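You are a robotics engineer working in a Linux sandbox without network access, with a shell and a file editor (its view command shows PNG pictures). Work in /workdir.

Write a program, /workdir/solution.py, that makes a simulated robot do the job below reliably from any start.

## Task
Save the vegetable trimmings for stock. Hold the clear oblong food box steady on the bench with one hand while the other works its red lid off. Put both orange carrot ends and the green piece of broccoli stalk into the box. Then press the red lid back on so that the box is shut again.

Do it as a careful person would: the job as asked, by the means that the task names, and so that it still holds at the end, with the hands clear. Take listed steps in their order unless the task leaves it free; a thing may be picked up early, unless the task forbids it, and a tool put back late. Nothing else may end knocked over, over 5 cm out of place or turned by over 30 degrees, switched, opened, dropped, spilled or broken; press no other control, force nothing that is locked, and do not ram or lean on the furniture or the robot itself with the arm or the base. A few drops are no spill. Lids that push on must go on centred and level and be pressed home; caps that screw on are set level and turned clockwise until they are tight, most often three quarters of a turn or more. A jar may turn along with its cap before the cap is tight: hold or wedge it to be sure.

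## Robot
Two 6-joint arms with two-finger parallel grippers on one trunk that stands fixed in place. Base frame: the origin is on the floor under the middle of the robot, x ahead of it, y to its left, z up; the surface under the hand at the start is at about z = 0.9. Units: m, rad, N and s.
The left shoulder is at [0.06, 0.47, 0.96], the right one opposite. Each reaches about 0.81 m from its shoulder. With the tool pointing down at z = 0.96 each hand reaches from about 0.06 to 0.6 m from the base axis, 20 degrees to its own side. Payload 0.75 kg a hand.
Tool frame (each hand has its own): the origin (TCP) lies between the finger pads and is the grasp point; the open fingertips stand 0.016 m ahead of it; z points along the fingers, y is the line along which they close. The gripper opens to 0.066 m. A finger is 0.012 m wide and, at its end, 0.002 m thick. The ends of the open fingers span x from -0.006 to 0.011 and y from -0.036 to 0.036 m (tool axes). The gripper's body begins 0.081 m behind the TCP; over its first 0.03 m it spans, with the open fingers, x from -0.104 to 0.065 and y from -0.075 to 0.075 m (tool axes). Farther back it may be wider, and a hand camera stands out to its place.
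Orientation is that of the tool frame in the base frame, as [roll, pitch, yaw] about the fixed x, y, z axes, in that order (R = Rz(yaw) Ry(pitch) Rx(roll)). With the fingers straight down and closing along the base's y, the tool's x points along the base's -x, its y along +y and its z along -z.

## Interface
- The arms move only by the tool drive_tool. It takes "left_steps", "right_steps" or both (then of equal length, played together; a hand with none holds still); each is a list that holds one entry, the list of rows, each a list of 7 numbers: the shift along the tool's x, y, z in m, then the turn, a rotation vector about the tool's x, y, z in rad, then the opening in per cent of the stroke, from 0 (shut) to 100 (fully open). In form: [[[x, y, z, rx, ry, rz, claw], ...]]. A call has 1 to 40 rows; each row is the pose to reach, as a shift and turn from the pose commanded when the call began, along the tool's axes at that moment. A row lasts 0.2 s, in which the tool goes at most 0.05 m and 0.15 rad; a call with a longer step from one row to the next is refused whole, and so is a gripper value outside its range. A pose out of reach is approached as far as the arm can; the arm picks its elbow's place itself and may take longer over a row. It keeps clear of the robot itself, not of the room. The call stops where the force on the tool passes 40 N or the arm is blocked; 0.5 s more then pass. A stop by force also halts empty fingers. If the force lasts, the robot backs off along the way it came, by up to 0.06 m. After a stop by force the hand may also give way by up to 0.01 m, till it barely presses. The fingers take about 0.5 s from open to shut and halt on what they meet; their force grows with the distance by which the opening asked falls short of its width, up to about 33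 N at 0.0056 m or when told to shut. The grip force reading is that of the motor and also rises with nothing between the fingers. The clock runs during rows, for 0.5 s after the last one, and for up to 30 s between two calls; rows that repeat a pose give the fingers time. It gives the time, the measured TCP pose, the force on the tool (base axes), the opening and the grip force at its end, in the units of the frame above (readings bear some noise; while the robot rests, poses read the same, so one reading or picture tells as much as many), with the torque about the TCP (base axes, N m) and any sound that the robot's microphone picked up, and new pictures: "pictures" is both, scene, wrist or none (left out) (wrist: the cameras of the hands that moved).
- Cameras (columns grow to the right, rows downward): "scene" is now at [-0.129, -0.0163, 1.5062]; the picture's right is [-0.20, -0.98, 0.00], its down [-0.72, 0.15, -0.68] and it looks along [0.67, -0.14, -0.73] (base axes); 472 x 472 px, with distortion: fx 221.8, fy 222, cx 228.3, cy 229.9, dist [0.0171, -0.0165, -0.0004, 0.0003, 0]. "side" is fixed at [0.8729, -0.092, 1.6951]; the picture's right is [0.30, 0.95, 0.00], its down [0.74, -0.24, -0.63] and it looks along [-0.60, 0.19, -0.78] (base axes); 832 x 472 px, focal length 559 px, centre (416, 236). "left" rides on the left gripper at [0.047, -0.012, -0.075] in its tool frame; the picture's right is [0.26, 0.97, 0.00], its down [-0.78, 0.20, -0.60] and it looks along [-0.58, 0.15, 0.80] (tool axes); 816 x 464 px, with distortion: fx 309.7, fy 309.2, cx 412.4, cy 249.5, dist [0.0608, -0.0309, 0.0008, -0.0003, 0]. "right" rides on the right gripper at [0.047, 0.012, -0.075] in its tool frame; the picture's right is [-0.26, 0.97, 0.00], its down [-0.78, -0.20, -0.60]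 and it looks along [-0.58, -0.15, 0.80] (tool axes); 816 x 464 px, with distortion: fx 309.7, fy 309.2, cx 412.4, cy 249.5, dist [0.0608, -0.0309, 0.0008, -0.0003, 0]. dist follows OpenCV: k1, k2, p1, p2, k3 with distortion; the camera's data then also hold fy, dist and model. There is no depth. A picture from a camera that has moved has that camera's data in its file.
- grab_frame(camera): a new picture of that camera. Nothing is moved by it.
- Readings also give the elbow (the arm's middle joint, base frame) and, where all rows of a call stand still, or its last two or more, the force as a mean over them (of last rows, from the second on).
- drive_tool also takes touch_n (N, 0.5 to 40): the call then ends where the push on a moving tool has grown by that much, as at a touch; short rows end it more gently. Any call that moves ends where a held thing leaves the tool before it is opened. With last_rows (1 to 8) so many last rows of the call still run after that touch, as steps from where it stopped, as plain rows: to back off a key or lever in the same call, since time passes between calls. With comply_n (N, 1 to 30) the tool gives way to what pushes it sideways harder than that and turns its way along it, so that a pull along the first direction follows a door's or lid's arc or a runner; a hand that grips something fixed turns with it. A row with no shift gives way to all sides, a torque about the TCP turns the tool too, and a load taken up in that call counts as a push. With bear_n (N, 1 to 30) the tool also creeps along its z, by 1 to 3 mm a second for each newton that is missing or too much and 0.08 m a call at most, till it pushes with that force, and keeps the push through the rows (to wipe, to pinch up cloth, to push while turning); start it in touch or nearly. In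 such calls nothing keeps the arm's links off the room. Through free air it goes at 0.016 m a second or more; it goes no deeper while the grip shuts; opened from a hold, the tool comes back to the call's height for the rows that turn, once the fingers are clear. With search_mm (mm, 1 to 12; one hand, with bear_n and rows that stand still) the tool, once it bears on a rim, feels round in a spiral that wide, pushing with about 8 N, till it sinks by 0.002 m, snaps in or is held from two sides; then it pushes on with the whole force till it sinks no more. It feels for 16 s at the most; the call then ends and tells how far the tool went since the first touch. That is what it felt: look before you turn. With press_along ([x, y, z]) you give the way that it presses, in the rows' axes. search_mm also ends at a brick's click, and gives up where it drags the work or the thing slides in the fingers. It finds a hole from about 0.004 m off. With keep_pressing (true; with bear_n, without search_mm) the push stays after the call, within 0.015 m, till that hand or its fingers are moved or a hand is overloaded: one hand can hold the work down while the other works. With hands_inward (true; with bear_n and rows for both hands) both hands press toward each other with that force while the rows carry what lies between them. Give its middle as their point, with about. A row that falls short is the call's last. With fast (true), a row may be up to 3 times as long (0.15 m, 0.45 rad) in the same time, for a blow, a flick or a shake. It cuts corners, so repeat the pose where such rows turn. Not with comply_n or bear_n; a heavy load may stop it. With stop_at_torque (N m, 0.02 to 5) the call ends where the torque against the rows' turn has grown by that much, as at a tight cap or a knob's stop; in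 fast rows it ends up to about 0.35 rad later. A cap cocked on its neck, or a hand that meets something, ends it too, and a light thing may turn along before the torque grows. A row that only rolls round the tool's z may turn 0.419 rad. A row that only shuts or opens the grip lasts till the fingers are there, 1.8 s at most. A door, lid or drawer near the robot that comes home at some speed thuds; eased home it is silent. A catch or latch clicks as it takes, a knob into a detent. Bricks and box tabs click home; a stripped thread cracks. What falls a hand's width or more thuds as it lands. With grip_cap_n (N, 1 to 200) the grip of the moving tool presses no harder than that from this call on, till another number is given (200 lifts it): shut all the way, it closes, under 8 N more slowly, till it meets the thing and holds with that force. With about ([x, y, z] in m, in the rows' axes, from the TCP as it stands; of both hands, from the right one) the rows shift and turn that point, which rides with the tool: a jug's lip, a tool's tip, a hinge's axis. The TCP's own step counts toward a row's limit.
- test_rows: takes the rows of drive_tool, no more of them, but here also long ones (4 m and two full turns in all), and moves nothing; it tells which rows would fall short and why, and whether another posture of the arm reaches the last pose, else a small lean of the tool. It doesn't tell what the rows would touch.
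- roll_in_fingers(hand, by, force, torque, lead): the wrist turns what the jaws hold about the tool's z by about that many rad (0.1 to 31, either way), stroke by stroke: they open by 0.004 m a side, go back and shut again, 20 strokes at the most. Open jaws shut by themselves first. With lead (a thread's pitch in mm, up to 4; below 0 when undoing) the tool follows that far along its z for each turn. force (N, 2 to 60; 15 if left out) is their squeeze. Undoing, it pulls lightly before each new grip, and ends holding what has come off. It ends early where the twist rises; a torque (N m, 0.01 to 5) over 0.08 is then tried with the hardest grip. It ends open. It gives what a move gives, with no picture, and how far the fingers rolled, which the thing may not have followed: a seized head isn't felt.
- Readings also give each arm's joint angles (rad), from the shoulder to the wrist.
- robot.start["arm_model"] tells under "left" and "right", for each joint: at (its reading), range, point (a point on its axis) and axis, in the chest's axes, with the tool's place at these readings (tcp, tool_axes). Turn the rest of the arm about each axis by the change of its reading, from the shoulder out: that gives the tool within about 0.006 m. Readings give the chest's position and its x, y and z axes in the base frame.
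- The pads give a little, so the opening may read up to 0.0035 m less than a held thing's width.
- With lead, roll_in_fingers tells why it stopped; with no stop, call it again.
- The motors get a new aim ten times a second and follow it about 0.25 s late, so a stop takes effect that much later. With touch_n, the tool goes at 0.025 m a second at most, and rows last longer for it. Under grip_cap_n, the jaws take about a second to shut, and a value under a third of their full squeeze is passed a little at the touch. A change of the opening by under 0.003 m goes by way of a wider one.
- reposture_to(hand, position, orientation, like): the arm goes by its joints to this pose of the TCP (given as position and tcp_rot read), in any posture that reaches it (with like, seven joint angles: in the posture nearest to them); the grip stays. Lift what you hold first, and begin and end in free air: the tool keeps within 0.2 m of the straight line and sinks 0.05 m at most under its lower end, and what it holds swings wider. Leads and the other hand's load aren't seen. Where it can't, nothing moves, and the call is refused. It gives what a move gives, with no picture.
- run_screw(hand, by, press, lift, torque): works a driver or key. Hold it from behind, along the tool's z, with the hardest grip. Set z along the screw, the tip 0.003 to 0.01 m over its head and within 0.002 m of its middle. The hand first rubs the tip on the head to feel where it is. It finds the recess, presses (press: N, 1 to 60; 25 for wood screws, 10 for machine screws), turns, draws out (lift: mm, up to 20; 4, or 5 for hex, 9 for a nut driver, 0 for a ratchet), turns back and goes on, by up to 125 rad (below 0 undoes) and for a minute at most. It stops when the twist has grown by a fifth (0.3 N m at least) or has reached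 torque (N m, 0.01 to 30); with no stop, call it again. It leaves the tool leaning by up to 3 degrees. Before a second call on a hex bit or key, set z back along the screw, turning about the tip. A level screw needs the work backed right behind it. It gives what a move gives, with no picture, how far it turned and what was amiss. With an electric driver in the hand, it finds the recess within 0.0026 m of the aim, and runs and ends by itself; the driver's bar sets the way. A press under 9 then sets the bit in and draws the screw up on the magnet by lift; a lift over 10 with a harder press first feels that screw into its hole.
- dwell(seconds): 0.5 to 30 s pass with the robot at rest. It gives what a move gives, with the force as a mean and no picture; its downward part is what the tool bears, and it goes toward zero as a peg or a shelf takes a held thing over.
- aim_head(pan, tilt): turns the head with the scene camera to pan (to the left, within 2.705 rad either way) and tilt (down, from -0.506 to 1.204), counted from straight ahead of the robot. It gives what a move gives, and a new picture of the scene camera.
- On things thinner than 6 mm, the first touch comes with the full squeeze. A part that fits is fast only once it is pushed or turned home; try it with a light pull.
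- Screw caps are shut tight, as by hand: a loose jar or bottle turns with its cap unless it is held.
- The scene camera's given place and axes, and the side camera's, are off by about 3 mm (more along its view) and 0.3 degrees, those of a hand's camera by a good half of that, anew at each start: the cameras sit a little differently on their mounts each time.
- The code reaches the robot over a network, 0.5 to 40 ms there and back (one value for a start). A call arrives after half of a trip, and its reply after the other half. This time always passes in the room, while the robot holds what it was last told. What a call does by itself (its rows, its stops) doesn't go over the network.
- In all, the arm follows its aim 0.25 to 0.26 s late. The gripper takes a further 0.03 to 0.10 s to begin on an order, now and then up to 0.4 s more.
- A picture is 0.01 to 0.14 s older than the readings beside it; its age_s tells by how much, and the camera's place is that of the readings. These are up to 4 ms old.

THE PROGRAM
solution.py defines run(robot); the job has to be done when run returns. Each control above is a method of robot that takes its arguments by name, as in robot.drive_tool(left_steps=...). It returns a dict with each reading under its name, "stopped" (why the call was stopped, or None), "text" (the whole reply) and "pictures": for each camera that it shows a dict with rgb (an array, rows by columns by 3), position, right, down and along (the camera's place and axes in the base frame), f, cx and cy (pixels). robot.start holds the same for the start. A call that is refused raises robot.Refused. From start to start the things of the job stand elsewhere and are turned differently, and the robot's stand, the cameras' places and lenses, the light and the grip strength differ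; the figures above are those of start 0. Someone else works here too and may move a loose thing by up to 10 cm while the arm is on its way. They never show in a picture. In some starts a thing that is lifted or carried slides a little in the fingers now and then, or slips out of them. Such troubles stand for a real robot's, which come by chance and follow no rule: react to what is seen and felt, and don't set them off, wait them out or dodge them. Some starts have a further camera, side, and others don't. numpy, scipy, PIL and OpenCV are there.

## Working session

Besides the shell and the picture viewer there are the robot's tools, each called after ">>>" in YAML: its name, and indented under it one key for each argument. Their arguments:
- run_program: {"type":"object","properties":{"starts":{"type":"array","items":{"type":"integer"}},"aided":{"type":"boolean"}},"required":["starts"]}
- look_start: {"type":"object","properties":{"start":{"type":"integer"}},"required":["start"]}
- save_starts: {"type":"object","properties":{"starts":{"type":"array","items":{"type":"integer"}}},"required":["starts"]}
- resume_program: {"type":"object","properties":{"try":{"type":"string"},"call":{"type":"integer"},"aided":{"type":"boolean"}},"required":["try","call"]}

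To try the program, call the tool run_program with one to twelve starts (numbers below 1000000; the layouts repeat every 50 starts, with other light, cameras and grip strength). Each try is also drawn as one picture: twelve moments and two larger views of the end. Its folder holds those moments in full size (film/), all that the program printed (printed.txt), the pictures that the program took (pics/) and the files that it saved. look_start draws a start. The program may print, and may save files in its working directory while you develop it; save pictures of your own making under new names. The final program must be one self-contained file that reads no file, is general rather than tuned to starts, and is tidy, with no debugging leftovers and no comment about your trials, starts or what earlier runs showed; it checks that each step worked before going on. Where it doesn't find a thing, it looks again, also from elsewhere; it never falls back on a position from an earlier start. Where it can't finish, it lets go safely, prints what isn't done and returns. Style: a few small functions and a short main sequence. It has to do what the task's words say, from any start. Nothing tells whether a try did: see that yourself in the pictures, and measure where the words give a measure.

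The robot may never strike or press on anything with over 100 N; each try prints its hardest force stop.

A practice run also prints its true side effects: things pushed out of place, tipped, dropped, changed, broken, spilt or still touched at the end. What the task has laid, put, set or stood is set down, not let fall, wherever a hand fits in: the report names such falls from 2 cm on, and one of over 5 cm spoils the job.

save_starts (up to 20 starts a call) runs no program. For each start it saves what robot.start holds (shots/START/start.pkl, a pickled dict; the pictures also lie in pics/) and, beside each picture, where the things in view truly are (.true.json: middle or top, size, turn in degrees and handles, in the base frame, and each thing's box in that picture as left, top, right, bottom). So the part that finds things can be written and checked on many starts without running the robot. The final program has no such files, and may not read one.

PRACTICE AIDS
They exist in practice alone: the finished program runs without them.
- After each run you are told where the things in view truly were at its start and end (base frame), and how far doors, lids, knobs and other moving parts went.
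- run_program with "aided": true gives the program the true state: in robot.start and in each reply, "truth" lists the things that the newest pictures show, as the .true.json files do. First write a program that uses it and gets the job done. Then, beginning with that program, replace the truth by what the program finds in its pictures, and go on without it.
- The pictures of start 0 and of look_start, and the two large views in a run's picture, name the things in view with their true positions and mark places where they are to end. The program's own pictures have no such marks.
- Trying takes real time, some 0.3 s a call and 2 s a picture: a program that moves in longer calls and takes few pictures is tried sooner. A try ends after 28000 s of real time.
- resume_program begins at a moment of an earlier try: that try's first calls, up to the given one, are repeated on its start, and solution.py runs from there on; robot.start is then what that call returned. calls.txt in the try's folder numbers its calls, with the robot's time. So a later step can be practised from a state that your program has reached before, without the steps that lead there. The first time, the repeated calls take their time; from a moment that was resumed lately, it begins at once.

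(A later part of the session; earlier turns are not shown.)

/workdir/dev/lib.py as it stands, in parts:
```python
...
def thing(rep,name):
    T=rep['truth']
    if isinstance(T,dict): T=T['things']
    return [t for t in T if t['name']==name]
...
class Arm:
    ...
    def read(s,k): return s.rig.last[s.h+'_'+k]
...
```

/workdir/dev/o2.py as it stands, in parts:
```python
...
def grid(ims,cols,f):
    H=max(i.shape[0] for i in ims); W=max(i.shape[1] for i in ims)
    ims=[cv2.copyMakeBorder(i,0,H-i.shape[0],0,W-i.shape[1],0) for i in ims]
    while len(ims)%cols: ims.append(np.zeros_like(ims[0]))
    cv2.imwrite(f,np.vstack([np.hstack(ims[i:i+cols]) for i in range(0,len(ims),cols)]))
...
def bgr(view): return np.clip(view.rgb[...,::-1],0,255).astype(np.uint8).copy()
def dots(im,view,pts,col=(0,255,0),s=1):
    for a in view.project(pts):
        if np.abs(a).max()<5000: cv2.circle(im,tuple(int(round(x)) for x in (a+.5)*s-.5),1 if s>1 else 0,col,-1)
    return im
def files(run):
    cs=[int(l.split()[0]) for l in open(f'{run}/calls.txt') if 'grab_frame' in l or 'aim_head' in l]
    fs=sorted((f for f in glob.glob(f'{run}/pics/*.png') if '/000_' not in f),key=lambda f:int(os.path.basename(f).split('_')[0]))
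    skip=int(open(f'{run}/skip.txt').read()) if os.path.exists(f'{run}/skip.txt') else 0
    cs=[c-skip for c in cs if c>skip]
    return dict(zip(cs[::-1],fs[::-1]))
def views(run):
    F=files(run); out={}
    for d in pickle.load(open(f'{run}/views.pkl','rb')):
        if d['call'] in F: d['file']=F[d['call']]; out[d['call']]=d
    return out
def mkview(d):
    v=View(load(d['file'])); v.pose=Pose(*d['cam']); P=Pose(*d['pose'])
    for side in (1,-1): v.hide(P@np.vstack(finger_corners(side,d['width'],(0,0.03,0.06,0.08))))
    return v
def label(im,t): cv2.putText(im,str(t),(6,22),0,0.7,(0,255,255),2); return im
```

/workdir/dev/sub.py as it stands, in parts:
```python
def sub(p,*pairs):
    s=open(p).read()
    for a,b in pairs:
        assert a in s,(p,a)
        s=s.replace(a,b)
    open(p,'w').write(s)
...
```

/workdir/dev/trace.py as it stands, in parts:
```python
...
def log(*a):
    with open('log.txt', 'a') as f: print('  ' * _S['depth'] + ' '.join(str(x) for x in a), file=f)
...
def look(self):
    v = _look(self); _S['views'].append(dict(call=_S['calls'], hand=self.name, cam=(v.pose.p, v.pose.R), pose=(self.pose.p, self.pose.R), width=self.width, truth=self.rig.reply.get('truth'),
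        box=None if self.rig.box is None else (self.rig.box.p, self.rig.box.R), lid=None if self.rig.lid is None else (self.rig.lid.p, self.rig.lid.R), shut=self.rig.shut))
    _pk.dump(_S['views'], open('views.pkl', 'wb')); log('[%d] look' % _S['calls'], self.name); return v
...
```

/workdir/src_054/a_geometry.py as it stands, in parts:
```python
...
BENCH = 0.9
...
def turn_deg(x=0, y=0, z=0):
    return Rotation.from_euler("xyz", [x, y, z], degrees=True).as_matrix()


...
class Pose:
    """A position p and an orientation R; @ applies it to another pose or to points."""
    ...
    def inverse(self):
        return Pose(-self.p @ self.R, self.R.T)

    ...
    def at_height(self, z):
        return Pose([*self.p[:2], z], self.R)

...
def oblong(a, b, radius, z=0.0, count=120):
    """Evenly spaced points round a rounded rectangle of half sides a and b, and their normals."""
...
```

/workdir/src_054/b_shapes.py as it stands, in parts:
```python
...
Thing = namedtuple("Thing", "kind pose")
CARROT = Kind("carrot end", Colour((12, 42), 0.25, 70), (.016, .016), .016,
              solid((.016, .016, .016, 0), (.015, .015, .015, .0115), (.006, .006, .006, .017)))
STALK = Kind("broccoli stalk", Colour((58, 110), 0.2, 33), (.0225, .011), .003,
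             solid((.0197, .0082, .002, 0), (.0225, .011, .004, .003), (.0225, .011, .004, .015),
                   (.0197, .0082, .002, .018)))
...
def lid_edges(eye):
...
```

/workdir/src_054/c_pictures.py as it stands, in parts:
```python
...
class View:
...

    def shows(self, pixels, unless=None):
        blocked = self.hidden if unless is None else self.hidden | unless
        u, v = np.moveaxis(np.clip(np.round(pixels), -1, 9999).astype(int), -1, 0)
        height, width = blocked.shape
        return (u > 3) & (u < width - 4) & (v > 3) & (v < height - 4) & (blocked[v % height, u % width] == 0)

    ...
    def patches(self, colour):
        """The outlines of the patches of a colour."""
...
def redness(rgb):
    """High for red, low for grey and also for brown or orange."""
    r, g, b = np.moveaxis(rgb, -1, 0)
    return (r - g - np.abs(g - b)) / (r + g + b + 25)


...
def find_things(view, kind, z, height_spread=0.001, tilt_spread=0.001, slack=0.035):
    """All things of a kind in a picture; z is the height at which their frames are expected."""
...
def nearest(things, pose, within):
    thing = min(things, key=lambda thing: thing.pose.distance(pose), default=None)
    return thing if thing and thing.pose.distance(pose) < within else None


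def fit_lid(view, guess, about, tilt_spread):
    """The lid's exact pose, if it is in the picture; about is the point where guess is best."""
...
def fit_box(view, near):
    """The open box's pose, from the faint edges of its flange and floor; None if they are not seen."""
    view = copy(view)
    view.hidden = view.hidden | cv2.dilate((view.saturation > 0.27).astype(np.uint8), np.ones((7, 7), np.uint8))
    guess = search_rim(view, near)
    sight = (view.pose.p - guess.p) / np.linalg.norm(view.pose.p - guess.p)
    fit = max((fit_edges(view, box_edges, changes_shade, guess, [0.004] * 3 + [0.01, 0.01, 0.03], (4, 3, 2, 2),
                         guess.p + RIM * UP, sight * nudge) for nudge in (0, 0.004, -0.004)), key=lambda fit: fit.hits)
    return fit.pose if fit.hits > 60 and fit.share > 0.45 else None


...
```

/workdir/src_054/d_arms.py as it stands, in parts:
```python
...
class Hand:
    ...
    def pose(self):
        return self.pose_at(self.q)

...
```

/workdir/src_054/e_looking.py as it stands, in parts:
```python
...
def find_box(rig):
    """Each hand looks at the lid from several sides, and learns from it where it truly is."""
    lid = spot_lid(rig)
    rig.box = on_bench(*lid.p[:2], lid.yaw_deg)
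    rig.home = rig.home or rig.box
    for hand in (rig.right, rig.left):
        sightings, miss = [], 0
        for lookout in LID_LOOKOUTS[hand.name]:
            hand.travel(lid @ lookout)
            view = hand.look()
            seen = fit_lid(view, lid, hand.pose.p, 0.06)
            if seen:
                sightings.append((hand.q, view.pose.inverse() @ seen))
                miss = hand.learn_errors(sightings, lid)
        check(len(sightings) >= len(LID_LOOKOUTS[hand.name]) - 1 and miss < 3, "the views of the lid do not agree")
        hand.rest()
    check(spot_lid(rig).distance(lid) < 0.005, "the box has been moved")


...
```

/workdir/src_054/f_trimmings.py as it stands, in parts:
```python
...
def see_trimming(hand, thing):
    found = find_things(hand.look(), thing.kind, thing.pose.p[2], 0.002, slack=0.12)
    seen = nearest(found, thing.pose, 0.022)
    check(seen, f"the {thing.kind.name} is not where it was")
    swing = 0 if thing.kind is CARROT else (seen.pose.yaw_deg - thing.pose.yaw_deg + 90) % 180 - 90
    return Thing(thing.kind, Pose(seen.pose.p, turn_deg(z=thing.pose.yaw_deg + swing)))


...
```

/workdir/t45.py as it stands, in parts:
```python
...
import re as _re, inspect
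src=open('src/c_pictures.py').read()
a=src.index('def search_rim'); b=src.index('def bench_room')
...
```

View /workdir/v/a.png

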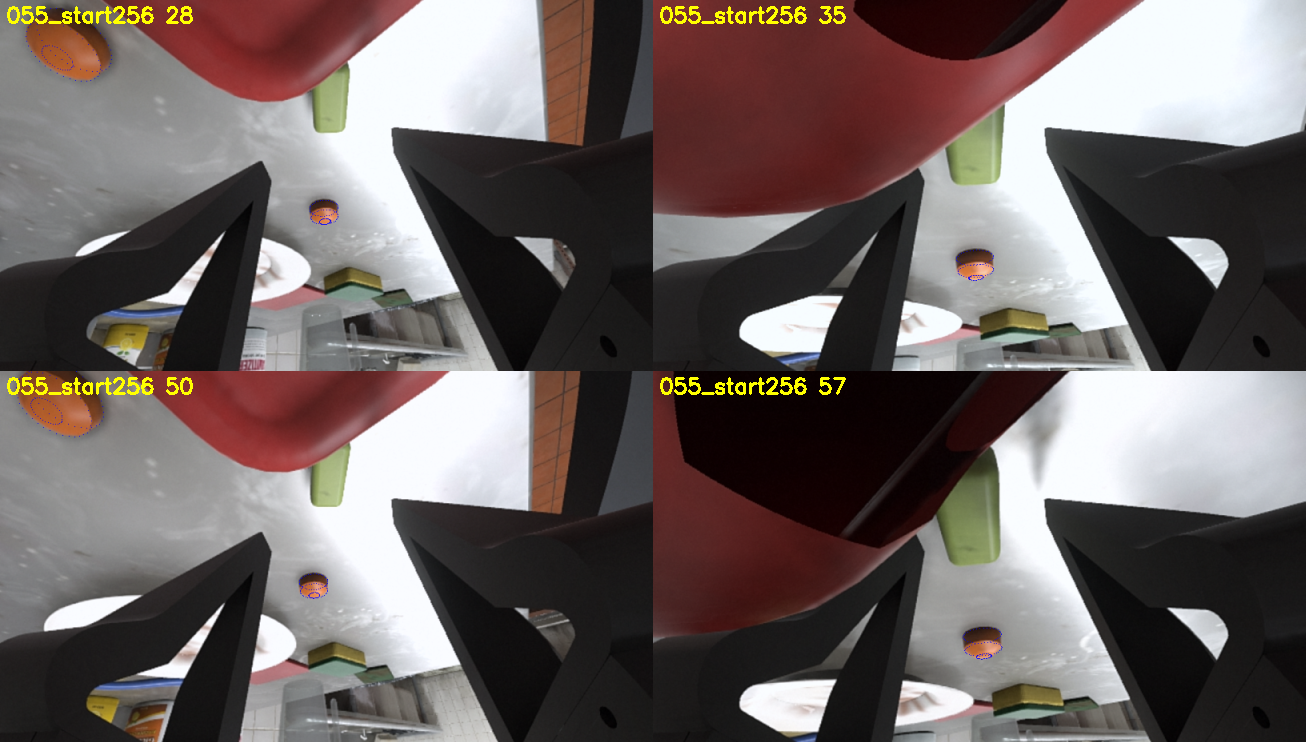

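```bash
cd /workdir; cat dev/o2.py; grep -h "= see_trimming" runs/04[5-9]*/log.txt runs/05*/log.txt | python3 -c "
import sys,re,numpy as np
z=[];k=[]
for l in sys.stdin:
    m=re.search(r'(car|bro) \[(.*?)\]',l); z.append(float(m.group(2).split()[2])); k.append(m.group(1))
z=np.array(z);k=np.array(k)
for n in('car','bro'): print(n,(k==n).sum(),np.percentile(z[k==n],[0,1,5,25,50,75,95,99,100]))
print(np.sort(z)[:20],np.sort(z)[-20:])
"; grep -h "errors" runs/04[5-9]*/log.txt runs/05*/log.txt | python3 -c "
import sys,re,numpy as np
L=[(l.split()[1],float(re.search(r'miss (\S+)',l).group(1))) for l in sys.stdin]
for h in('left','right'):
    m=[L[i][1] for i in range(len(L)) if L[i][0]==h and (i+1==len(L) or L[i+1][0]!=h)]
    print(h,len(m),np.percentile(m,[5,25,50,75,90,95,100]),np.sort(m)[-12:])
"
```

```text
import json,sys,glob,os,pickle,time
exec(''.join(open('/workdir/src/'+f).read() for f in sorted(os.listdir('/workdir/src')) if f.endswith('.py')))
np.set_printoptions(precision=4, suppress=True, linewidth=170)
def load(f):
    pic=json.load(open(f.replace('.png','.json'))); pic['rgb']=cv2.imread(f)[...,::-1].copy(); return pic
def grid(ims,cols,f):
    H=max(i.shape[0] for i in ims); W=max(i.shape[1] for i in ims)
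    ims=[cv2.copyMakeBorder(i,0,H-i.shape[0],0,W-i.shape[1],0) for i in ims]
    while len(ims)%cols: ims.append(np.zeros_like(ims[0]))
    cv2.imwrite(f,np.vstack([np.hstack(ims[i:i+cols]) for i in range(0,len(ims),cols)]))
def TRUE(s):
    out={}
    for f in glob.glob(f'/workdir/shots/{s}/pics/*.true.json'):
        for t in json.load(open(f))['things']: out[(t['name'],tuple(t.get('centre',t.get('top',[0,0,0]))))]=t
    return list(out.values())
def bgr(view): return np.clip(view.rgb[...,::-1],0,255).astype(np.uint8).copy()
def dots(im,view,pts,col=(0,255,0),s=1):
    for a in view.project(pts):
        if np.abs(a).max()<5000: cv2.circle(im,tuple(int(round(x)) for x in (a+.5)*s-.5),1 if s>1 else 0,col,-1)
    return im
def files(run):
    cs=[int(l.split()[0]) for l in open(f'{run}/calls.txt') if 'grab_frame' in l or 'aim_head' in l]
    fs=sorted((f for f in glob.glob(f'{run}/pics/*.png') if '/000_' not in f),key=lambda f:int(os.path.basename(f).split('_')[0]))
    skip=int(open(f'{run}/skip.txt').read()) if os.path.exists(f'{run}/skip.txt') else 0
    cs=[c-skip for c in cs if c>skip]
    return dict(zip(cs[::-1],fs[::-1]))
def views(run):
    F=files(run); out={}
    for d in pickle.load(open(f'{run}/views.pkl','rb')):
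        if d['call'] in F: d['file']=F[d['call']]; out[d['call']]=d
    return out
def mkview(d):
    v=View(load(d['file'])); v.pose=Pose(*d['cam']); P=Pose(*d['pose'])
    for side in (1,-1): v.hide(P@np.vstack(finger_corners(side,d['width'],(0,0.03,0.06,0.08))))
    return v
def label(im,t): cv2.putText(im,str(t),(6,22),0,0.7,(0,255,255),2); return im
car 147 [896.7   896.946 898.63  900.    900.7   901.55  903.31  903.762 904.   ]
bro 83 [880.4   881.302 893.65  896.35  898.3   899.6   901.48  901.972 902.3  ]
[880.4 881.5 883.4 891.5 893.6 894.1 894.4 894.4 894.8 895.1 895.2 895.3
 895.4 895.4 895.8 896.  896.  896.  896.1 896.2] [902.3 902.5 902.6 902.6 902.7 902.7 902.8 902.8 902.9 903.  903.  903.1
 903.4 903.4 903.5 903.6 903.6 903.6 903.9 904. ]
left 29 [0.44 0.5  0.6  1.1  1.96 2.8  3.4 ] [0.7 0.7 0.8 0.9 1.1 1.1 1.6 1.7 1.9 2.2 3.2 3.4]
right 29 [0.84 1.1  1.2  1.5  1.82 1.9  2.1 ] [1.3 1.3 1.4 1.5 1.5 1.6 1.6 1.8 1.8 1.9 1.9 2.1]
```

```bash
cd /workdir; cat > t49.py <<'EOF'
exec(open('/workdir/dev/o2.py').read())
r='runs/055_start270'; V=views(r); ims=[]
for c in (39,41,43,62,64,66):
    v=mkview(V[c]); im=bgr(v); g=Pose([.3133,-.1182,.968],turn_deg(z=-90.3))
    l=fit_lid(v,g,Pose(*V[c]['pose']).p,0.06)
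    dots(im,v,l@lid_edges(l.inverse()@v.pose.p)[0]); ims.append(label(im,c))
grid(ims,3,'v/a.png')
EOF
python3 t49.py
```

```text
(no output)
```

View /workdir/v/a.png

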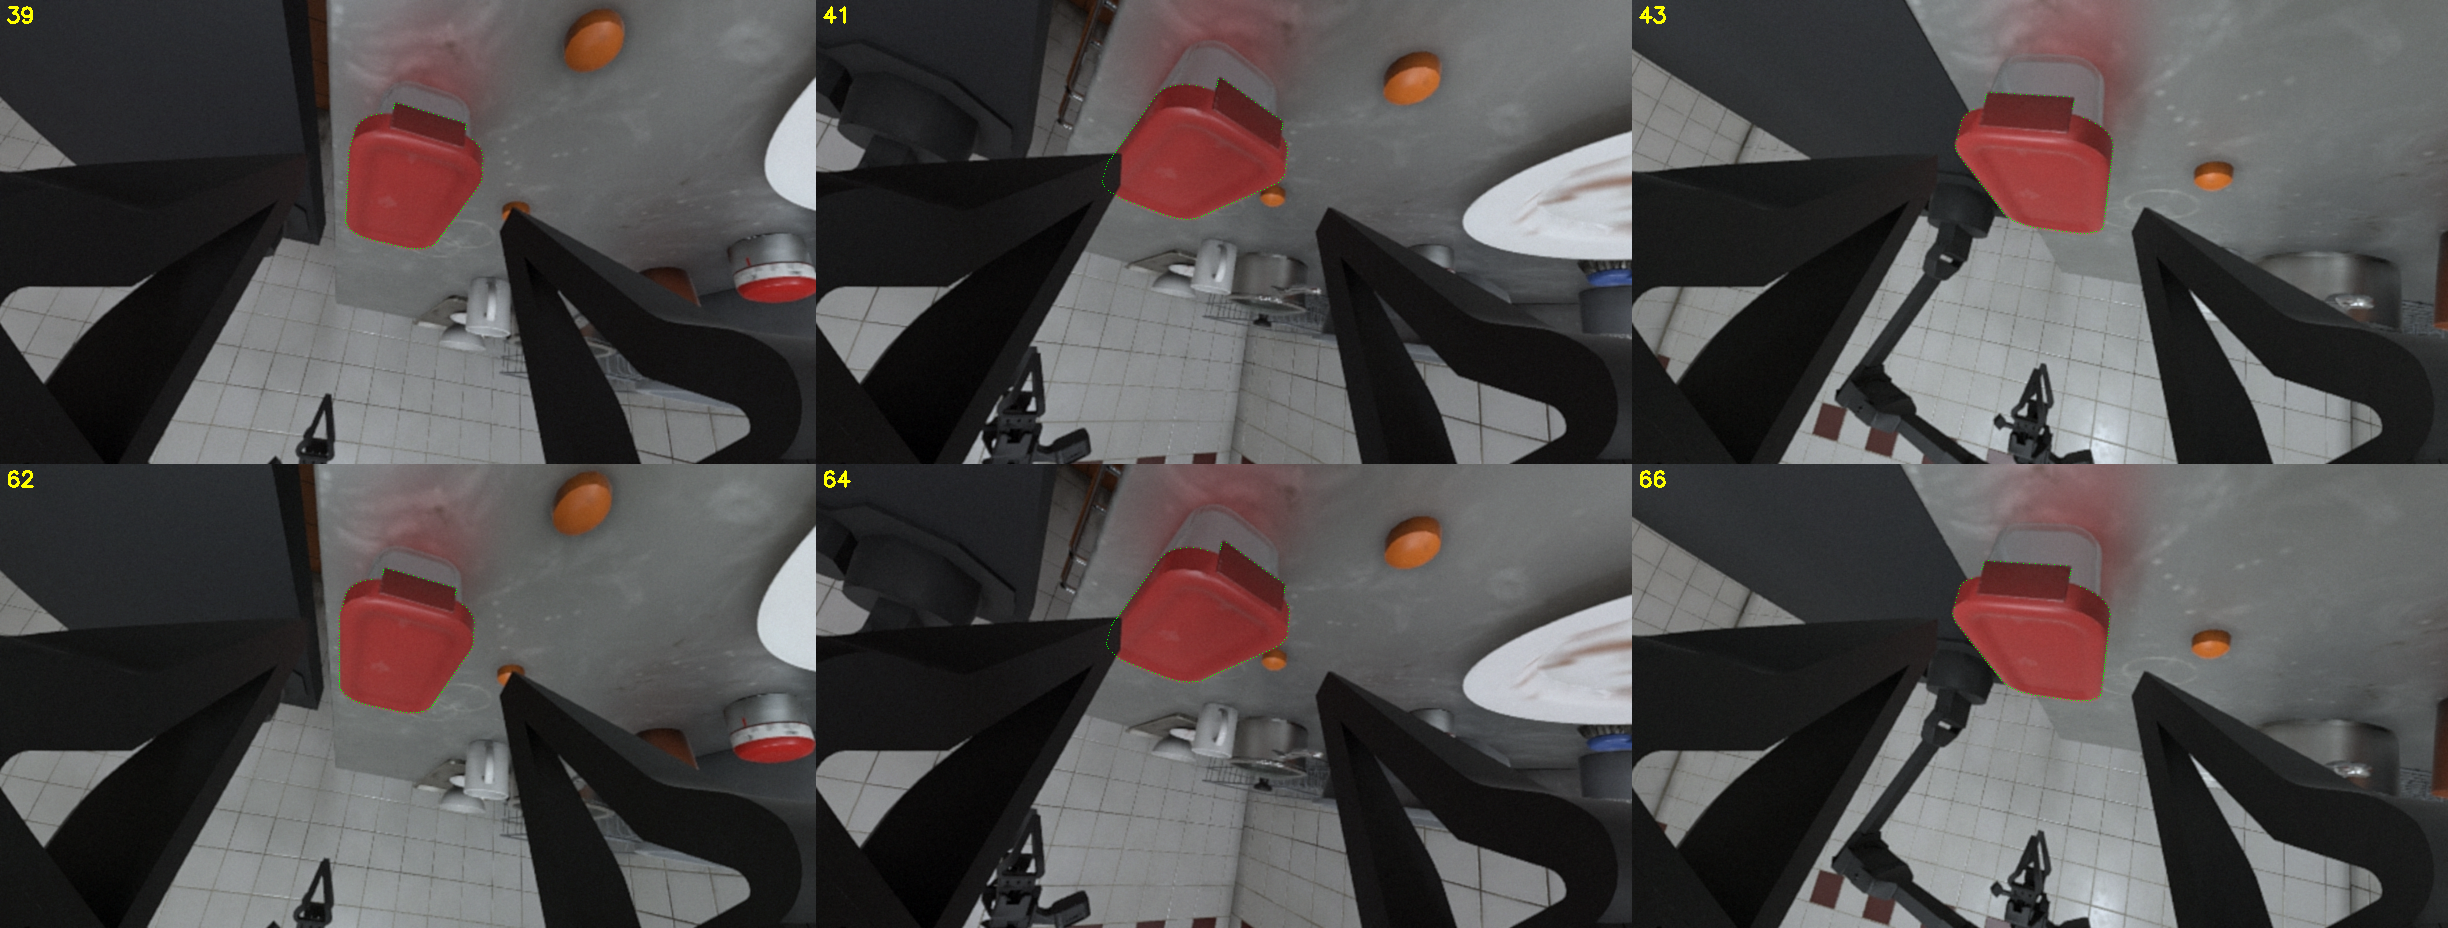

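```bash
cd /workdir; cat > t50.py <<'EOF'
exec(open('/workdir/dev/o2.py').read())
import re
rows=[]
for r in sorted(glob.glob('runs/05[0-9]_*')+glob.glob('runs/04[5-9]_*')):
    if not os.path.exists(r+'/views.pkl') or not os.path.exists(r+'/log.txt'): continue
    try: V=views(r)
    except Exception as e: continue
    L=open(r+'/log.txt').read().split('\n')
    for i,l in enumerate(L):
        m=re.search(r'= see_trimming (car|bro) \[(.*?)\] y(\S+)',l)
        if not m: continue
        j=i-1
        while 'look' not in L[j]: j-=1
        c=int(re.search(r'\[(\d+)\]',L[j]).group(1))
        if c not in V: continue
        p=np.array(m.group(2).split(),float)/1000; kind=CARROT if m.group(1)=='car' else STALK
        v=mkview(V[c]); P=Pose(p)
        a=nearest(find_things(v,kind,BENCH,0.002,slack=.12),P,0.03)
        v.hidden=v.hidden|cv2.dilate((redness(v.rgb)>0.25).astype(np.uint8),np.ones((7,7),np.uint8))
        b=nearest(find_things(v,kind,BENCH,0.002,slack=.12),P,0.03)
        d=None if not(a and b) else np.linalg.norm(a.pose.p-b.pose.p)
        rows.append((d,))
        if d is None or d>0.0007 or abs(b.pose.p[2]-BENCH)>0.005: print(r,c,kind.name,p,'|',a and (a.pose.p,round(a.pose.yaw_deg)),'|',b and (b.pose.p,round(b.pose.yaw_deg)),flush=True)
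print(len(rows))
EOF
OMP_NUM_THREADS=1 python3 t50.py
```

```text
runs/045_start221 116 broccoli stalk [0.4213 0.1364 0.8915] | (array([0.4213, 0.1364, 0.8915]), -136) | (array([0.4213, 0.1364, 0.8915]), -136)
runs/045_start230 106 broccoli stalk [0.2758 0.071  0.8944] | (array([0.2758, 0.071 , 0.8944]), -108) | (array([0.2758, 0.071 , 0.8944]), -108)
runs/046_start230 113 broccoli stalk [0.2758 0.0713 0.8944] | (array([0.2758, 0.0713, 0.8944]), -108) | (array([0.2758, 0.0713, 0.8944]), -108)
runs/049_start226 134 broccoli stalk [ 0.455  -0.0954  0.8936] | (array([ 0.455 , -0.0954,  0.8936]), -88) | (array([ 0.455 , -0.0954,  0.8936]), -88)
runs/052_start215 109 broccoli stalk [0.4189 0.1115 0.8958] | None | None
runs/052_start215 114 broccoli stalk [0.4182 0.112  0.8985] | None | None
runs/053_start215 92 carrot end [0.4646 0.0043 0.9021] | (array([0.4759, 0.0117, 0.8438]), 0) | (array([0.4759, 0.0117, 0.8438]), 0)
runs/053_start215 120 broccoli stalk [0.4181 0.1119 0.8982] | None | None
runs/055_start256 28 broccoli stalk [ 0.4083 -0.0496  0.8834] | (array([ 0.4083, -0.0496,  0.8834]), -134) | (array([ 0.4073, -0.0523,  0.8865]), -132)
runs/055_start256 35 broccoli stalk [ 0.4166 -0.0407  0.8815] | (array([ 0.4165, -0.0407,  0.8816]), -141) | (array([ 0.4165, -0.0407,  0.8816]), -141)
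runs/055_start256 50 broccoli stalk [ 0.409  -0.046   0.8804] | (array([ 0.409 , -0.046 ,  0.8804]), -138) | (array([ 0.4084, -0.0487,  0.8831]), -133)
runs/055_start270 203 broccoli stalk [0.3897 0.1648 0.8941] | (array([0.3897, 0.1648, 0.8941]), -161) | (array([0.3897, 0.1648, 0.8941]), -161)
214
```

```bash
cd /workdir; cat > t51.py <<'EOF'
exec(open('/workdir/dev/o2.py').read())
r='runs/055_start256'; V=views(r); ims=[]
for c in (28,35,50,57):
    v=mkview(V[c]); im=cv2.resize(bgr(v),None,fx=4,fy=4,interpolation=cv2.INTER_CUBIC)
    v.hidden=v.hidden|cv2.dilate((redness(v.rgb)>0.25).astype(np.uint8),np.ones((7,7),np.uint8))
    P=Pose([.403,-.063,.9],turn_deg(z=-128))
    b=nearest(find_things(v,STALK,BENCH,0.002,slack=.12),P,0.04)
    dots(im,v,P@STALK.points,(255,0,0),4)
    if b: dots(im,v,b.pose@STALK.points,(0,0,255),4)
    for o in v.patches(STALK.colour):
        ways=oblong(1,1,1,count=24)[1][:,:2]; e=o@ways.T; tips=o[e.argmax(0)]
        free=v.shows(tips+3*ways,unless=(v.value<55)|(v.saturation>.4))
        for q in o: cv2.circle(im,tuple(int(x) for x in (q+1)*4),1,(0,255,0),-1)
        for t,w,f in zip(tips,ways,free): cv2.line(im,tuple(int(x) for x in (t+1)*4),tuple(int(x) for x in (t+1+6*w)*4),(0,160,0) if f else (255,0,255),2)
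    ims.append(label(im[150:1100,1300:1950].copy(),c))
grid(ims,4,'v/a.png')
EOF
python3 t51.py
```

```text
(no output)
```

View /workdir/v/a.png

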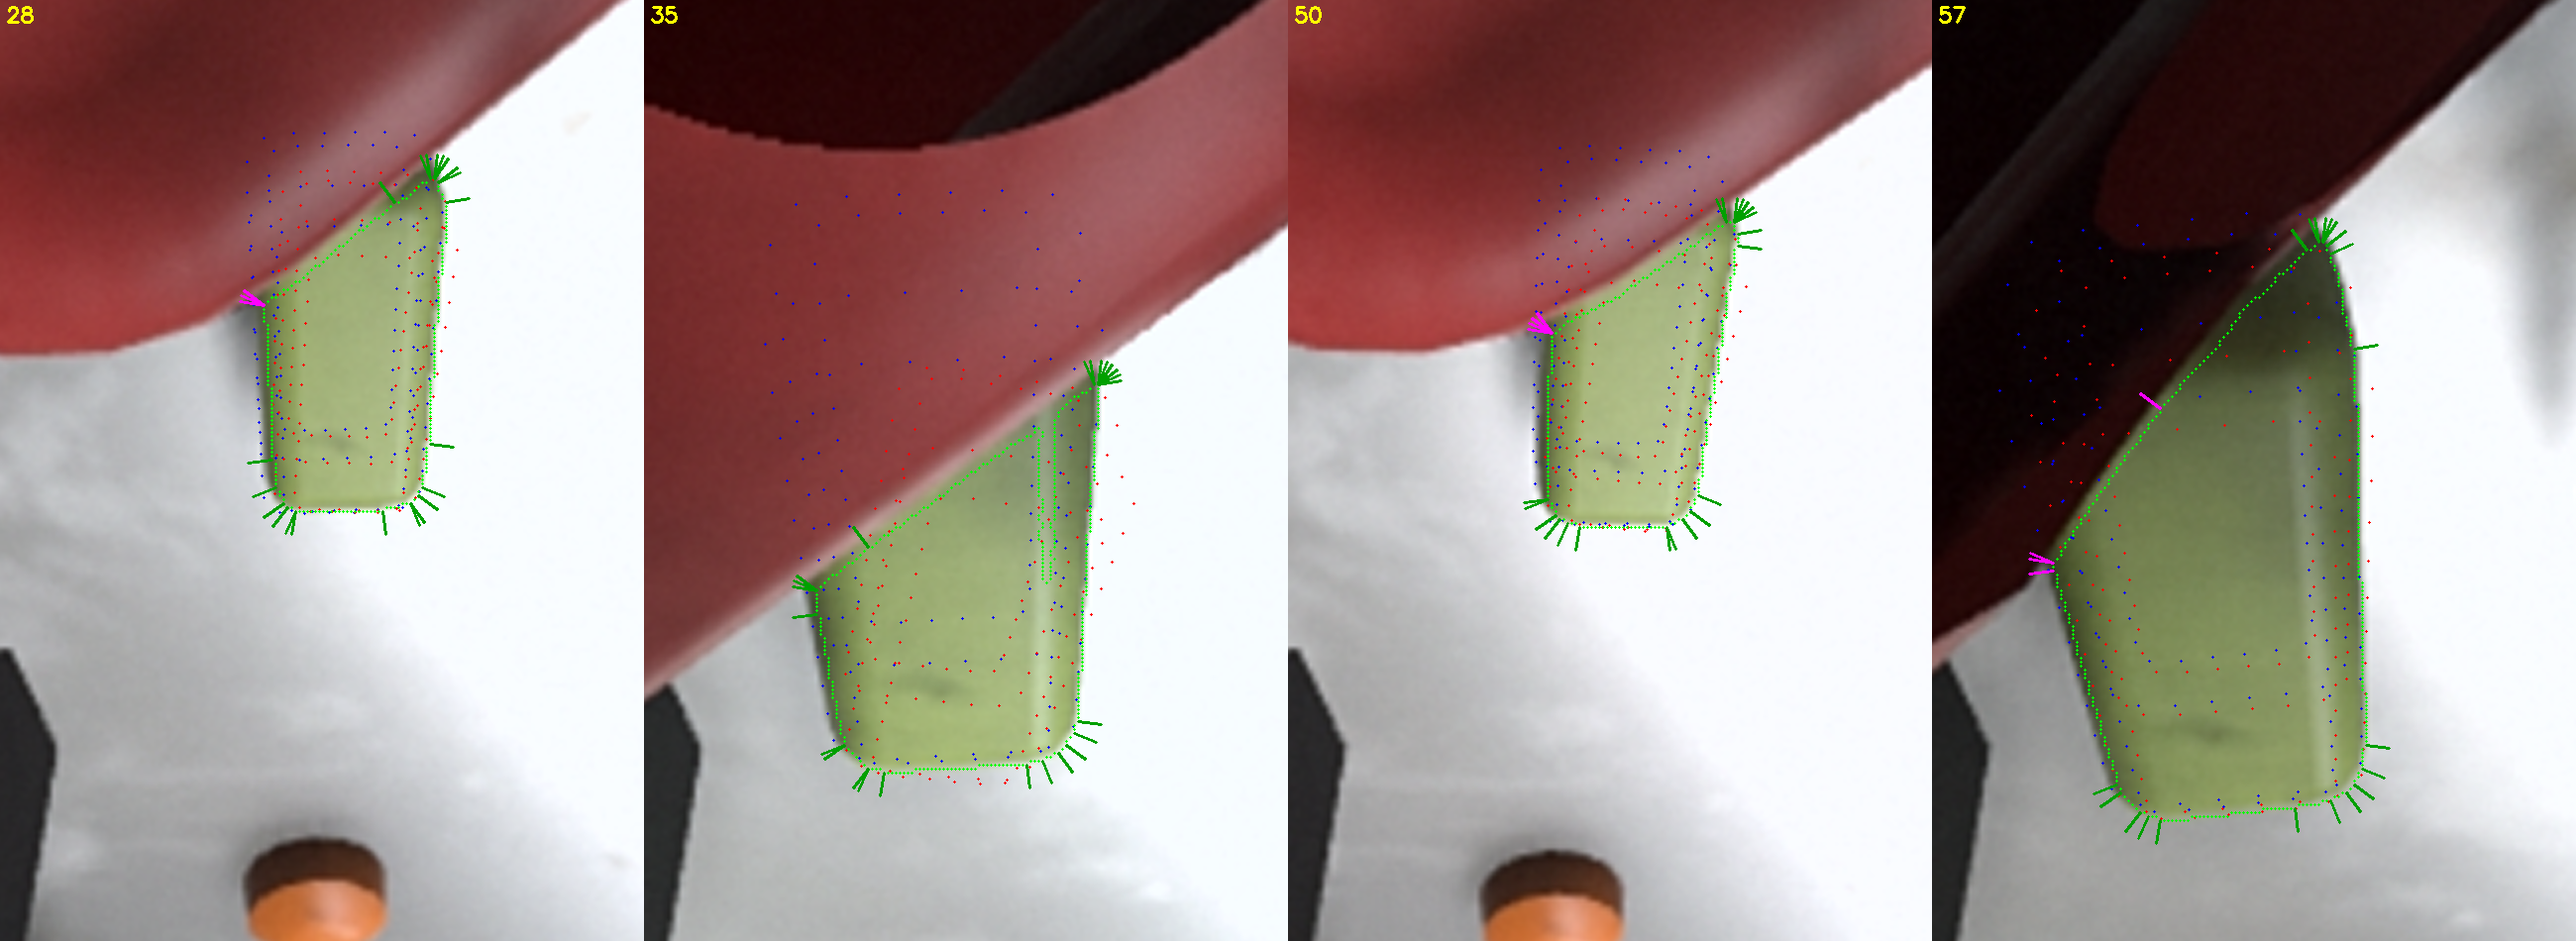

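```bash
cd /workdir; cat > t52.py <<'EOF'
exec(open('/workdir/dev/o2.py').read())
import scipy.optimize as so
r='runs/055_start256'; V=views(r)
P=Pose([.403,-.063,.9],turn_deg(z=-128))
for name,lim,red,k in (('now',np.inf,9,1),('bound',2,9,1),('red.15 k15',np.inf,.15,15),('both',2,.15,15),('both k21',2,.15,21),('both .2 k25',2,.2,25)):
    L=np.array([np.inf,np.inf,lim,np.inf,np.inf,np.inf])
    least_squares=lambda f,x,**kw: so.least_squares(f,x,bounds=(-L,L),**kw)
    out=[]
    for c in (28,35,50,57):
        v=mkview(V[c])
        v.hidden=v.hidden|cv2.dilate((redness(v.rgb)>red).astype(np.uint8),np.ones((k,k),np.uint8))
        b=nearest(find_things(v,STALK,BENCH,0.002,slack=.12),P,0.04)
        out.append(b and (((b.pose.p-P.p)*1000).round(1),round(b.pose.yaw_deg)))
    print(name,out)
EOF
python3 t52.py
```

```text
now [(array([  5.3,  13.4, -16.6]), -134), (array([ 13.5,  22.3, -18.4]), -141), (array([  6. ,  17. , -19.6]), -138), (array([ 1.3,  2.7, -1.3]), -129)]
bound [(array([ 1.8,  6.5, -4. ]), -130), None, (array([ 2.6,  8.9, -4. ]), -137), (array([ 1.3,  2.7, -1.3]), -129)]
red.15 k15 [(array([-0.3,  1. , -1.7]), -128), (array([ 1.6,  2.8, -1.6]), -128), (array([-0.2,  1.2, -1.5]), -127), (array([ 1.4,  2.2, -1. ]), -128)]
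both [(array([-0.3,  1. , -1.7]), -128), (array([ 1.6,  2.8, -1.6]), -128), (array([-0.2,  1.2, -1.5]), -127), (array([ 1.4,  2.2, -1. ]), -128)]
both k21 [(array([-0.3,  1. , -1.7]), -128), (array([ 2. ,  2.6, -1.6]), -127), (array([ 0. ,  0.9, -1.5]), -126), (array([ 1.4,  2.2, -1. ]), -128)]
both .2 k25 [(array([-0.3,  1. , -1.7]), -128), (array([ 2. ,  2.6, -1.6]), -127), (array([ 0. ,  0.9, -1.5]), -126), (array([ 1.4,  2.2, -1. ]), -128)]
```

```bash
cd /workdir; sed -i 's/(redness(v.rgb)>0.25).astype(np.uint8),np.ones((7,7)/(redness(v.rgb)>0.2).astype(np.uint8),np.ones((21,21)/; s/ or abs(b.pose.p\[2\]-BENCH)>0.005//' t50.py; sed -i "s#glob.glob('runs/04\[5-9\]_\*')#glob.glob('runs/04[0-9]_*')#" t50.py; OMP_NUM_THREADS=1 python3 t50.py; grep -n "refus\|Refus" runs/053_start215/log.txt runs/053_start215/calls.txt | head -3; python3 - <<'EOF'
exec(open('/workdir/dev/o2.py').read())
r='runs/053_start215'; F=files(r); print(len(F), len([l for l in open(r+'/calls.txt') if 'grab_frame' in l]), len(glob.glob(r+'/pics/*.png')))
EOF
```

```text
runs/044_start6 27 broccoli stalk [ 0.4097 -0.0494  0.8834] | (array([ 0.4097, -0.0494,  0.8834]), -137) | (array([ 0.4092, -0.0521,  0.8861]), -133)
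runs/044_start6 29 broccoli stalk [ 0.4175 -0.044   0.8844] | (array([ 0.4172, -0.0444,  0.8849]), -140) | (array([ 0.4073, -0.0608,  0.8986]), -128)
runs/049_start204 134 carrot end [ 0.5816 -0.1079  0.9036] | (array([ 0.5833, -0.107 ,  0.9016]), 0) | (array([ 0.5818, -0.1077,  0.9034]), 0)
runs/052_start215 109 broccoli stalk [0.4189 0.1115 0.8958] | None | None
runs/052_start215 114 broccoli stalk [0.4182 0.112  0.8985] | None | None
runs/053_start215 120 broccoli stalk [0.4181 0.1119 0.8982] | None | None
runs/055_start256 28 broccoli stalk [ 0.4083 -0.0496  0.8834] | (array([ 0.4083, -0.0496,  0.8834]), -134) | (array([ 0.4027, -0.062 ,  0.8983]), -128)
runs/055_start256 35 broccoli stalk [ 0.4166 -0.0407  0.8815] | (array([ 0.4165, -0.0407,  0.8816]), -141) | (array([ 0.405 , -0.0604,  0.8984]), -127)
runs/055_start256 50 broccoli stalk [ 0.409  -0.046   0.8804] | (array([ 0.409 , -0.046 ,  0.8804]), -138) | (array([ 0.403 , -0.0621,  0.8985]), -126)
505
43 68 43
```

```bash
cd /workdir; sed -i 's/(redness(v.rgb)>0.2).astype(np.uint8),np.ones((21,21)/(redness(v.rgb)>0.15).astype(np.uint8),np.ones((21,21)/' t50.py; OMP_NUM_THREADS=1 python3 t50.py | cut -c1-200
```

```text
runs/040_start14 75 carrot end [ 0.4677 -0.0411  0.9001] | (array([ 0.4677, -0.0411,  0.9   ]), 0) | (array([ 0.4679, -0.0408,  0.8993]), 0)
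runs/040_start3 30 carrot end [0.3502 0.0413 0.9016] | (array([0.3503, 0.0414, 0.9015]), 0) | (array([0.3515, 0.0421, 0.9003]), 0)
runs/040_start3 153 carrot end [0.4298 0.0487 0.9022] | (array([0.4298, 0.0487, 0.9022]), 0) | (array([0.4304, 0.0496, 0.9017]), 0)
runs/040_start6 113 carrot end [0.4934 0.0404 0.9021] | (array([0.4946, 0.0419, 0.9005]), 0) | (array([0.493 , 0.0398, 0.9029]), 0)
runs/043_start169 90 carrot end [0.4245 0.0359 0.8976] | (array([0.4245, 0.0359, 0.8976]), 0) | (array([0.4242, 0.0354, 0.8983]), 0)
runs/044_start6 27 broccoli stalk [ 0.4097 -0.0494  0.8834] | (array([ 0.4097, -0.0494,  0.8834]), -137) | (array([ 0.405 , -0.0624,  0.8987]), -128)
runs/044_start6 29 broccoli stalk [ 0.4175 -0.044   0.8844] | (array([ 0.4172, -0.0444,  0.8849]), -140) | (array([ 0.4073, -0.0608,  0.8986]), -128)
runs/045_start208 76 carrot end [ 0.4898 -0.1513  0.8988] | (array([ 0.4892, -0.1516,  0.9   ]), 0) | (array([ 0.4897, -0.1513,  0.899 ]), 0)
runs/045_start208 113 carrot end [0.4573 0.0713 0.9008] | (array([0.4556, 0.0689, 0.9033]), 0) | (array([0.4573, 0.0713, 0.9012]), 0)
runs/045_start228 27 carrot end [ 0.3611 -0.0519  0.8989] | (array([ 0.3607, -0.0524,  0.8999]), 0) | (array([ 0.3611, -0.0519,  0.8989]), 0)
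runs/045_start230 86 carrot end [0.4054 0.0549 0.9004] | (array([0.4055, 0.0549, 0.9003]), 0) | (array([0.4047, 0.0542, 0.9016]), 0)
runs/046_start230 95 carrot end [0.4044 0.0537 0.9028] | (array([0.4043, 0.0537, 0.9028]), 0) | (array([0.405 , 0.0546, 0.9021]), 0)
runs/049_start204 94 carrot end [0.4262 0.0849 0.9007] | (array([0.4258, 0.0846, 0.9011]), 0) | (array([0.4248, 0.0838, 0.9025]), 0)
runs/049_start204 134 carrot end [ 0.5816 -0.1079  0.9036] | (array([ 0.5833, -0.107 ,  0.9016]), 0) | (array([ 0.5862, -0.1057,  0.9005]), 0)
runs/049_start204 150 carrot end [ 0.5838 -0.1096  0.9034] | (array([ 0.5838, -0.1096,  0.9033]), 0) | (array([ 0.5863, -0.1085,  0.9019]), 0)
runs/050_start204 114 carrot end [0.4251 0.0836 0.9022] | (array([0.4251, 0.0837, 0.9022]), 0) | (array([0.427 , 0.0855, 0.9002]), 0)
runs/052_start215 109 broccoli stalk [0.4189 0.1115 0.8958] | None | None
runs/052_start215 114 broccoli stalk [0.4182 0.112  0.8985] | None | None
runs/053_start215 120 broccoli stalk [0.4181 0.1119 0.8982] | None | None
runs/055_start256 28 broccoli stalk [ 0.4083 -0.0496  0.8834] | (array([ 0.4083, -0.0496,  0.8834]), -134) | (array([ 0.4027, -0.062 ,  0.8983]), -128)
runs/055_start256 35 broccoli stalk [ 0.4166 -0.0407  0.8815] | (array([ 0.4165, -0.0407,  0.8816]), -141) | (array([ 0.405 , -0.0604,  0.8984]), -127)
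runs/055_start256 50 broccoli stalk [ 0.409  -0.046   0.8804] | (array([ 0.409 , -0.046 ,  0.8804]), -138) | (array([ 0.403 , -0.0621,  0.8985]), -126)
505
```

```bash
cd /workdir; sed -i 's/(redness(v.rgb)>0.15).astype/((redness(v.rgb)>0.15)\&(v.hue<5)).astype/' t50.py; OMP_NUM_THREADS=1 python3 t50.py | cut -c1-200; cat dev/sub.py
```

```text
runs/044_start6 27 broccoli stalk [ 0.4097 -0.0494  0.8834] | (array([ 0.4097, -0.0494,  0.8834]), -137) | (array([ 0.405 , -0.0624,  0.8987]), -128)
runs/044_start6 29 broccoli stalk [ 0.4175 -0.044   0.8844] | (array([ 0.4172, -0.0444,  0.8849]), -140) | (array([ 0.4073, -0.0608,  0.8986]), -128)
runs/045_start208 113 carrot end [0.4573 0.0713 0.9008] | (array([0.4556, 0.0689, 0.9033]), 0) | (array([0.4573, 0.0713, 0.9012]), 0)
runs/045_start230 88 carrot end [0.4045 0.0537 0.9026] | (array([0.4044, 0.0536, 0.9027]), 0) | (array([0.405 , 0.0541, 0.9022]), 0)
runs/052_start215 109 broccoli stalk [0.4189 0.1115 0.8958] | None | None
runs/052_start215 114 broccoli stalk [0.4182 0.112  0.8985] | None | None
runs/053_start215 120 broccoli stalk [0.4181 0.1119 0.8982] | None | None
runs/055_start256 28 broccoli stalk [ 0.4083 -0.0496  0.8834] | (array([ 0.4083, -0.0496,  0.8834]), -134) | (array([ 0.4027, -0.062 ,  0.8983]), -128)
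runs/055_start256 35 broccoli stalk [ 0.4166 -0.0407  0.8815] | (array([ 0.4165, -0.0407,  0.8816]), -141) | (array([ 0.405 , -0.0604,  0.8984]), -127)
runs/055_start256 50 broccoli stalk [ 0.409  -0.046   0.8804] | (array([ 0.409 , -0.046 ,  0.8804]), -138) | (array([ 0.403 , -0.0621,  0.8985]), -126)
505
def sub(p,*pairs):
    s=open(p).read()
    for a,b in pairs:
        assert a in s,(p,a)
        s=s.replace(a,b)
    open(p,'w').write(s)
def between(p,a,b,new):
    s=open(p).read(); i=s.index(a); j=s.index(b,i) if b else len(s)
    open(p,'w').write(s[:i]+new+s[j:])
```

```bash
cd /workdir; python3 - <<'EOF'
exec(open('dev/sub.py').read())
sub('src/c_pictures.py',
('''    def shows(self, pixels, unless=None):''','''    def without(self, mask, margin):
        """The same view with a mask, and so many pixels round it, hidden."""
        view = copy(self)
        view.hidden = self.hidden | cv2.dilate(mask.astype(np.uint8), np.ones((2 * margin + 1,) * 2, np.uint8))
        return view

    def shows(self, pixels, unless=None):'''),
('''    view = copy(view)
    view.hidden = view.hidden | cv2.dilate((view.saturation > 0.27).astype(np.uint8), np.ones((7, 7), np.uint8))
''','''    view = view.without(view.saturation > 0.27, 3)
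'''))
sub('src/f_trimmings.py',
('''    found = find_things(hand.look(), thing.kind, thing.pose.p[2], 0.002, slack=0.12)
    seen = nearest(found, thing.pose, 0.022)
''','''    view = hand.look()
    view = view.without((redness(view.rgb) > 0.15) & (view.hue < 5), 10)      # the lid may cover a part of it
    seen = nearest(find_things(view, thing.kind, BENCH, 0.002, slack=0.12), thing.pose, 0.022)
'''),
('''    return Thing(thing.kind, Pose(seen.pose.p, turn_deg(z=thing.pose.yaw_deg + swing)))
''','''    height = np.clip(seen.pose.p[2], BENCH - 0.004, BENCH + 0.004)
    return Thing(thing.kind, Pose(seen.pose.p, turn_deg(z=thing.pose.yaw_deg + swing)).at_height(height))
'''))
sub('src/e_looking.py',('miss < 3,','miss < 5,'))
EOF
./build.sh dev/trace.py; grep -n "not where it was" -B12 runs/055_start256/log.txt | cut -c1-220; OMP_NUM_THREADS=1 timeout 500 python3 dev/mock.py | tail -5
```

```text
225-  > put_in_box , in[car [ 367.2 -156.4  900.2] y-0.0 t0.0, car [ 352.5 -229.6  900.1] y0.0 t0.0] out[bro [493.6 -67.5 899.9] y-107.8 t0.0], bro [493.6 -67.5 899.9] y-107.8 t0.0, [-1.7  0.   4.3] y-0.0 t18.0
226-    > pick right, bro [493.6 -67.5 899.9] y-107.8 t0.0, [-1.7  0.   4.3] y-0.0 t18.0
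227-      [176] go right [ 487.  -89. 1005.] off [-12.6   7.6  -3.5] [-1.2  0.5  0.3] q [ 0.95  0.11  1.35 -0.6 ] w 0.0398
228-      [178] look right
229-      = see_trimming bro [492.5 -64.7 896. ] y-107.5 t0.0 
230-      [179] go right [489. -85. 971.] off [-0.3  0.7 -1.3] [ 0.1 -0.1  0.1] q [ 0.95  0.13  1.32 -0.63] w 0.0398
231-      [180] go right [489. -82. 960.] off [ 0.2 -0.2 -0.2] [ 0.3 -0.2 -0.1] q [ 0.96  0.13  1.29 -0.63] w 0.0398
232-      [181] go right [489. -79. 950.] off [-1.1 -0.2 -1.7] [-0.2  0.4  0.1] q [ 0.96  0.13  1.29 -0.63] w 0.0398
233-      [182] go right [490. -75. 939.] off [-0.9 -0.4 -3.6] [-0.9  0.5  0.3] q [ 0.96  0.12  1.28 -0.63] w 0.0398
234-      [183] go right [490. -72. 929.] off [1.3 2.2 5.5] [ 0.6 -0.5 -0.2] q [ 0.97  0.13  1.23 -0.63] w 0.0398
235-         [184] TRUE foo [ 362 -194  930] y-91 t0 | car [ 361 -159  912] y-83 t0 | bro [ 426 -115  909] y73 t0 | car [ 346 -229  912] y-165 t0 | lid [ 378 -428  918] y-91 t0
236-      [184] look right
237:      !! TROUBLE the broccoli stalk is not where it wasmultiprocessing.pool.RemoteTraceback: 
"""
Traceback (most recent call last):
  File "/workdir/dev/mock.py", line 83, in trial
    with contextlib.redirect_stdout(out): run(r)
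                                          ~~~^^^
  File "<string>", line 1247, in run
  File "<string>", line 1233, in persist
  File "<string>", line 1035, in fill_box
  File "<string>", line 1015, in put_in_box
  File "<string>", line 944, in pick
  File "<string>", line 932, in see_trimming
AttributeError: 'str' object has no attribute 'without'
"""

The above exception was the direct cause of the following exception:

Traceback (most recent call last):
  File "/workdir/dev/mock.py", line 89, in <module>
    for l in p.imap(trial,[int(a) for a in sys.argv[1:]] or range(35)): print(l,flush=True)
             ~~~~~~^^^^^^^^^^^^^^^^^^^^^^^^^^^^^^^^^^^^^^^^^^^^^^^^^^^
AttributeError: 'str' object has no attribute 'without'
```

```bash
cd /workdir; grep -n "look\|view" dev/mock.py | cut -c1-200
```

```text
23:Rig.view=lambda s,c: c
24:Hand.look=lambda s: s.name
```

```bash
cd /workdir; sed -n 15,50p dev/mock.py | cut -c1-220
```

```text
    return MockRobot(st)
def fixed_room(points):
    l=W.origin.inverse()@points; p=l[...,:2]
    d=[p[...,1]+0.07,np.linalg.norm(p-[-0.22,0.315],axis=-1)-0.135,np.linalg.norm(p-[0.29,0.22],axis=-1)-0.06,0.33-p[...,1],np.linalg.norm(p-[-0.44,0.225],axis=-1)-0.06]
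    for k,P in [(BOX,W.box),(LID,W.lid)]+W.veg: d.append(outside_by(P.inverse()@points,k.half_sides,k.radius)-0.004)
    if W.shut: d.append(outside_by(W.box.inverse()@points-[0,0.055,0],LID.half_sides,LID.radius)-0.01)
    return np.min(d,0)
bench_room=lambda v,m: fixed_room
Rig.view=lambda s,c: c
Hand.look=lambda s: s.name
Hand.learn_errors=lambda s,a,b: 0
Hand.width=property(lambda s: W.width[s.name])
def find_box(rig):
    lid=spot_lid(rig); rig.box=on_bench(*lid.p[:2],lid.yaw_deg); rig.home=rig.home or rig.box
    for hand in (rig.right,rig.left):
        for l in LID_LOOKOUTS[hand.name]: hand.travel(lid@l)
        hand.rest()
fit_lid=lambda *a,**k: W.lid
fit_box=lambda *a,**k: W.box
def find_things(v,kind,*a,**k): return [Thing(LID,W.lid)] if kind is LID else [Thing(kk,P) for kk,P in W.veg if kk is kind]
def drive(s,poses,**o):
    if 'grip_cap_n' in o or s.opening>W.width[s.name]+1e-6 or s.name not in W.held and s.opening>0.0516 or s.name not in W.held and s.opening!=0.0515:
        P=s.pose; w=s.opening
        if s.name in W.held and w>W.width[s.name]:
            i=W.held.pop(s.name)[0]
            if isinstance(i,int): p=W.veg[i][1]; W.veg[i][1]=on_bench(*p.p[:2],p.yaw_deg)
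            if i=='lid' and W.lid.p[2]>0.95: W.lid=W.box.moved(LID_SHUT*UP); W.shut=s.rig.shut=True
        elif s.name in W.held: w=W.width[s.name]
        elif 'grip_cap_n' in o and w==0.0515: w=0.063; W.held[s.name]=('box',None)
        elif 'grip_cap_n' in o and w==0:
            for i,(k,Q) in enumerate(W.veg):
                if np.linalg.norm(Q.p-P.p)<0.012: W.held[s.name]=(i,P.inverse()@Q); w=2*k.half_sides[1]; W.picks.append(s.name[0]+k.name[0]+'%d'%np.degrees(np.arccos(min(1,-P.R[2,2]))).round())
            if s.name not in W.held and np.linalg.norm((W.box.inverse()@P.p)[:2]-[0.03,-0.043])<0.003: W.held[s.name]=('slide',P.inverse()@W.box); w=0.007; W.picks.append('SLIDE')
            if s.name not in W.held: W.held[s.name]=('lid',P.inverse()@W.lid if W.lid.p[2]>0.95 else pinch_on(FRONT).inverse()); w=0.011
        W.width[s.name]=w
    for b,a in zip([s.command]+poses,poses):
```

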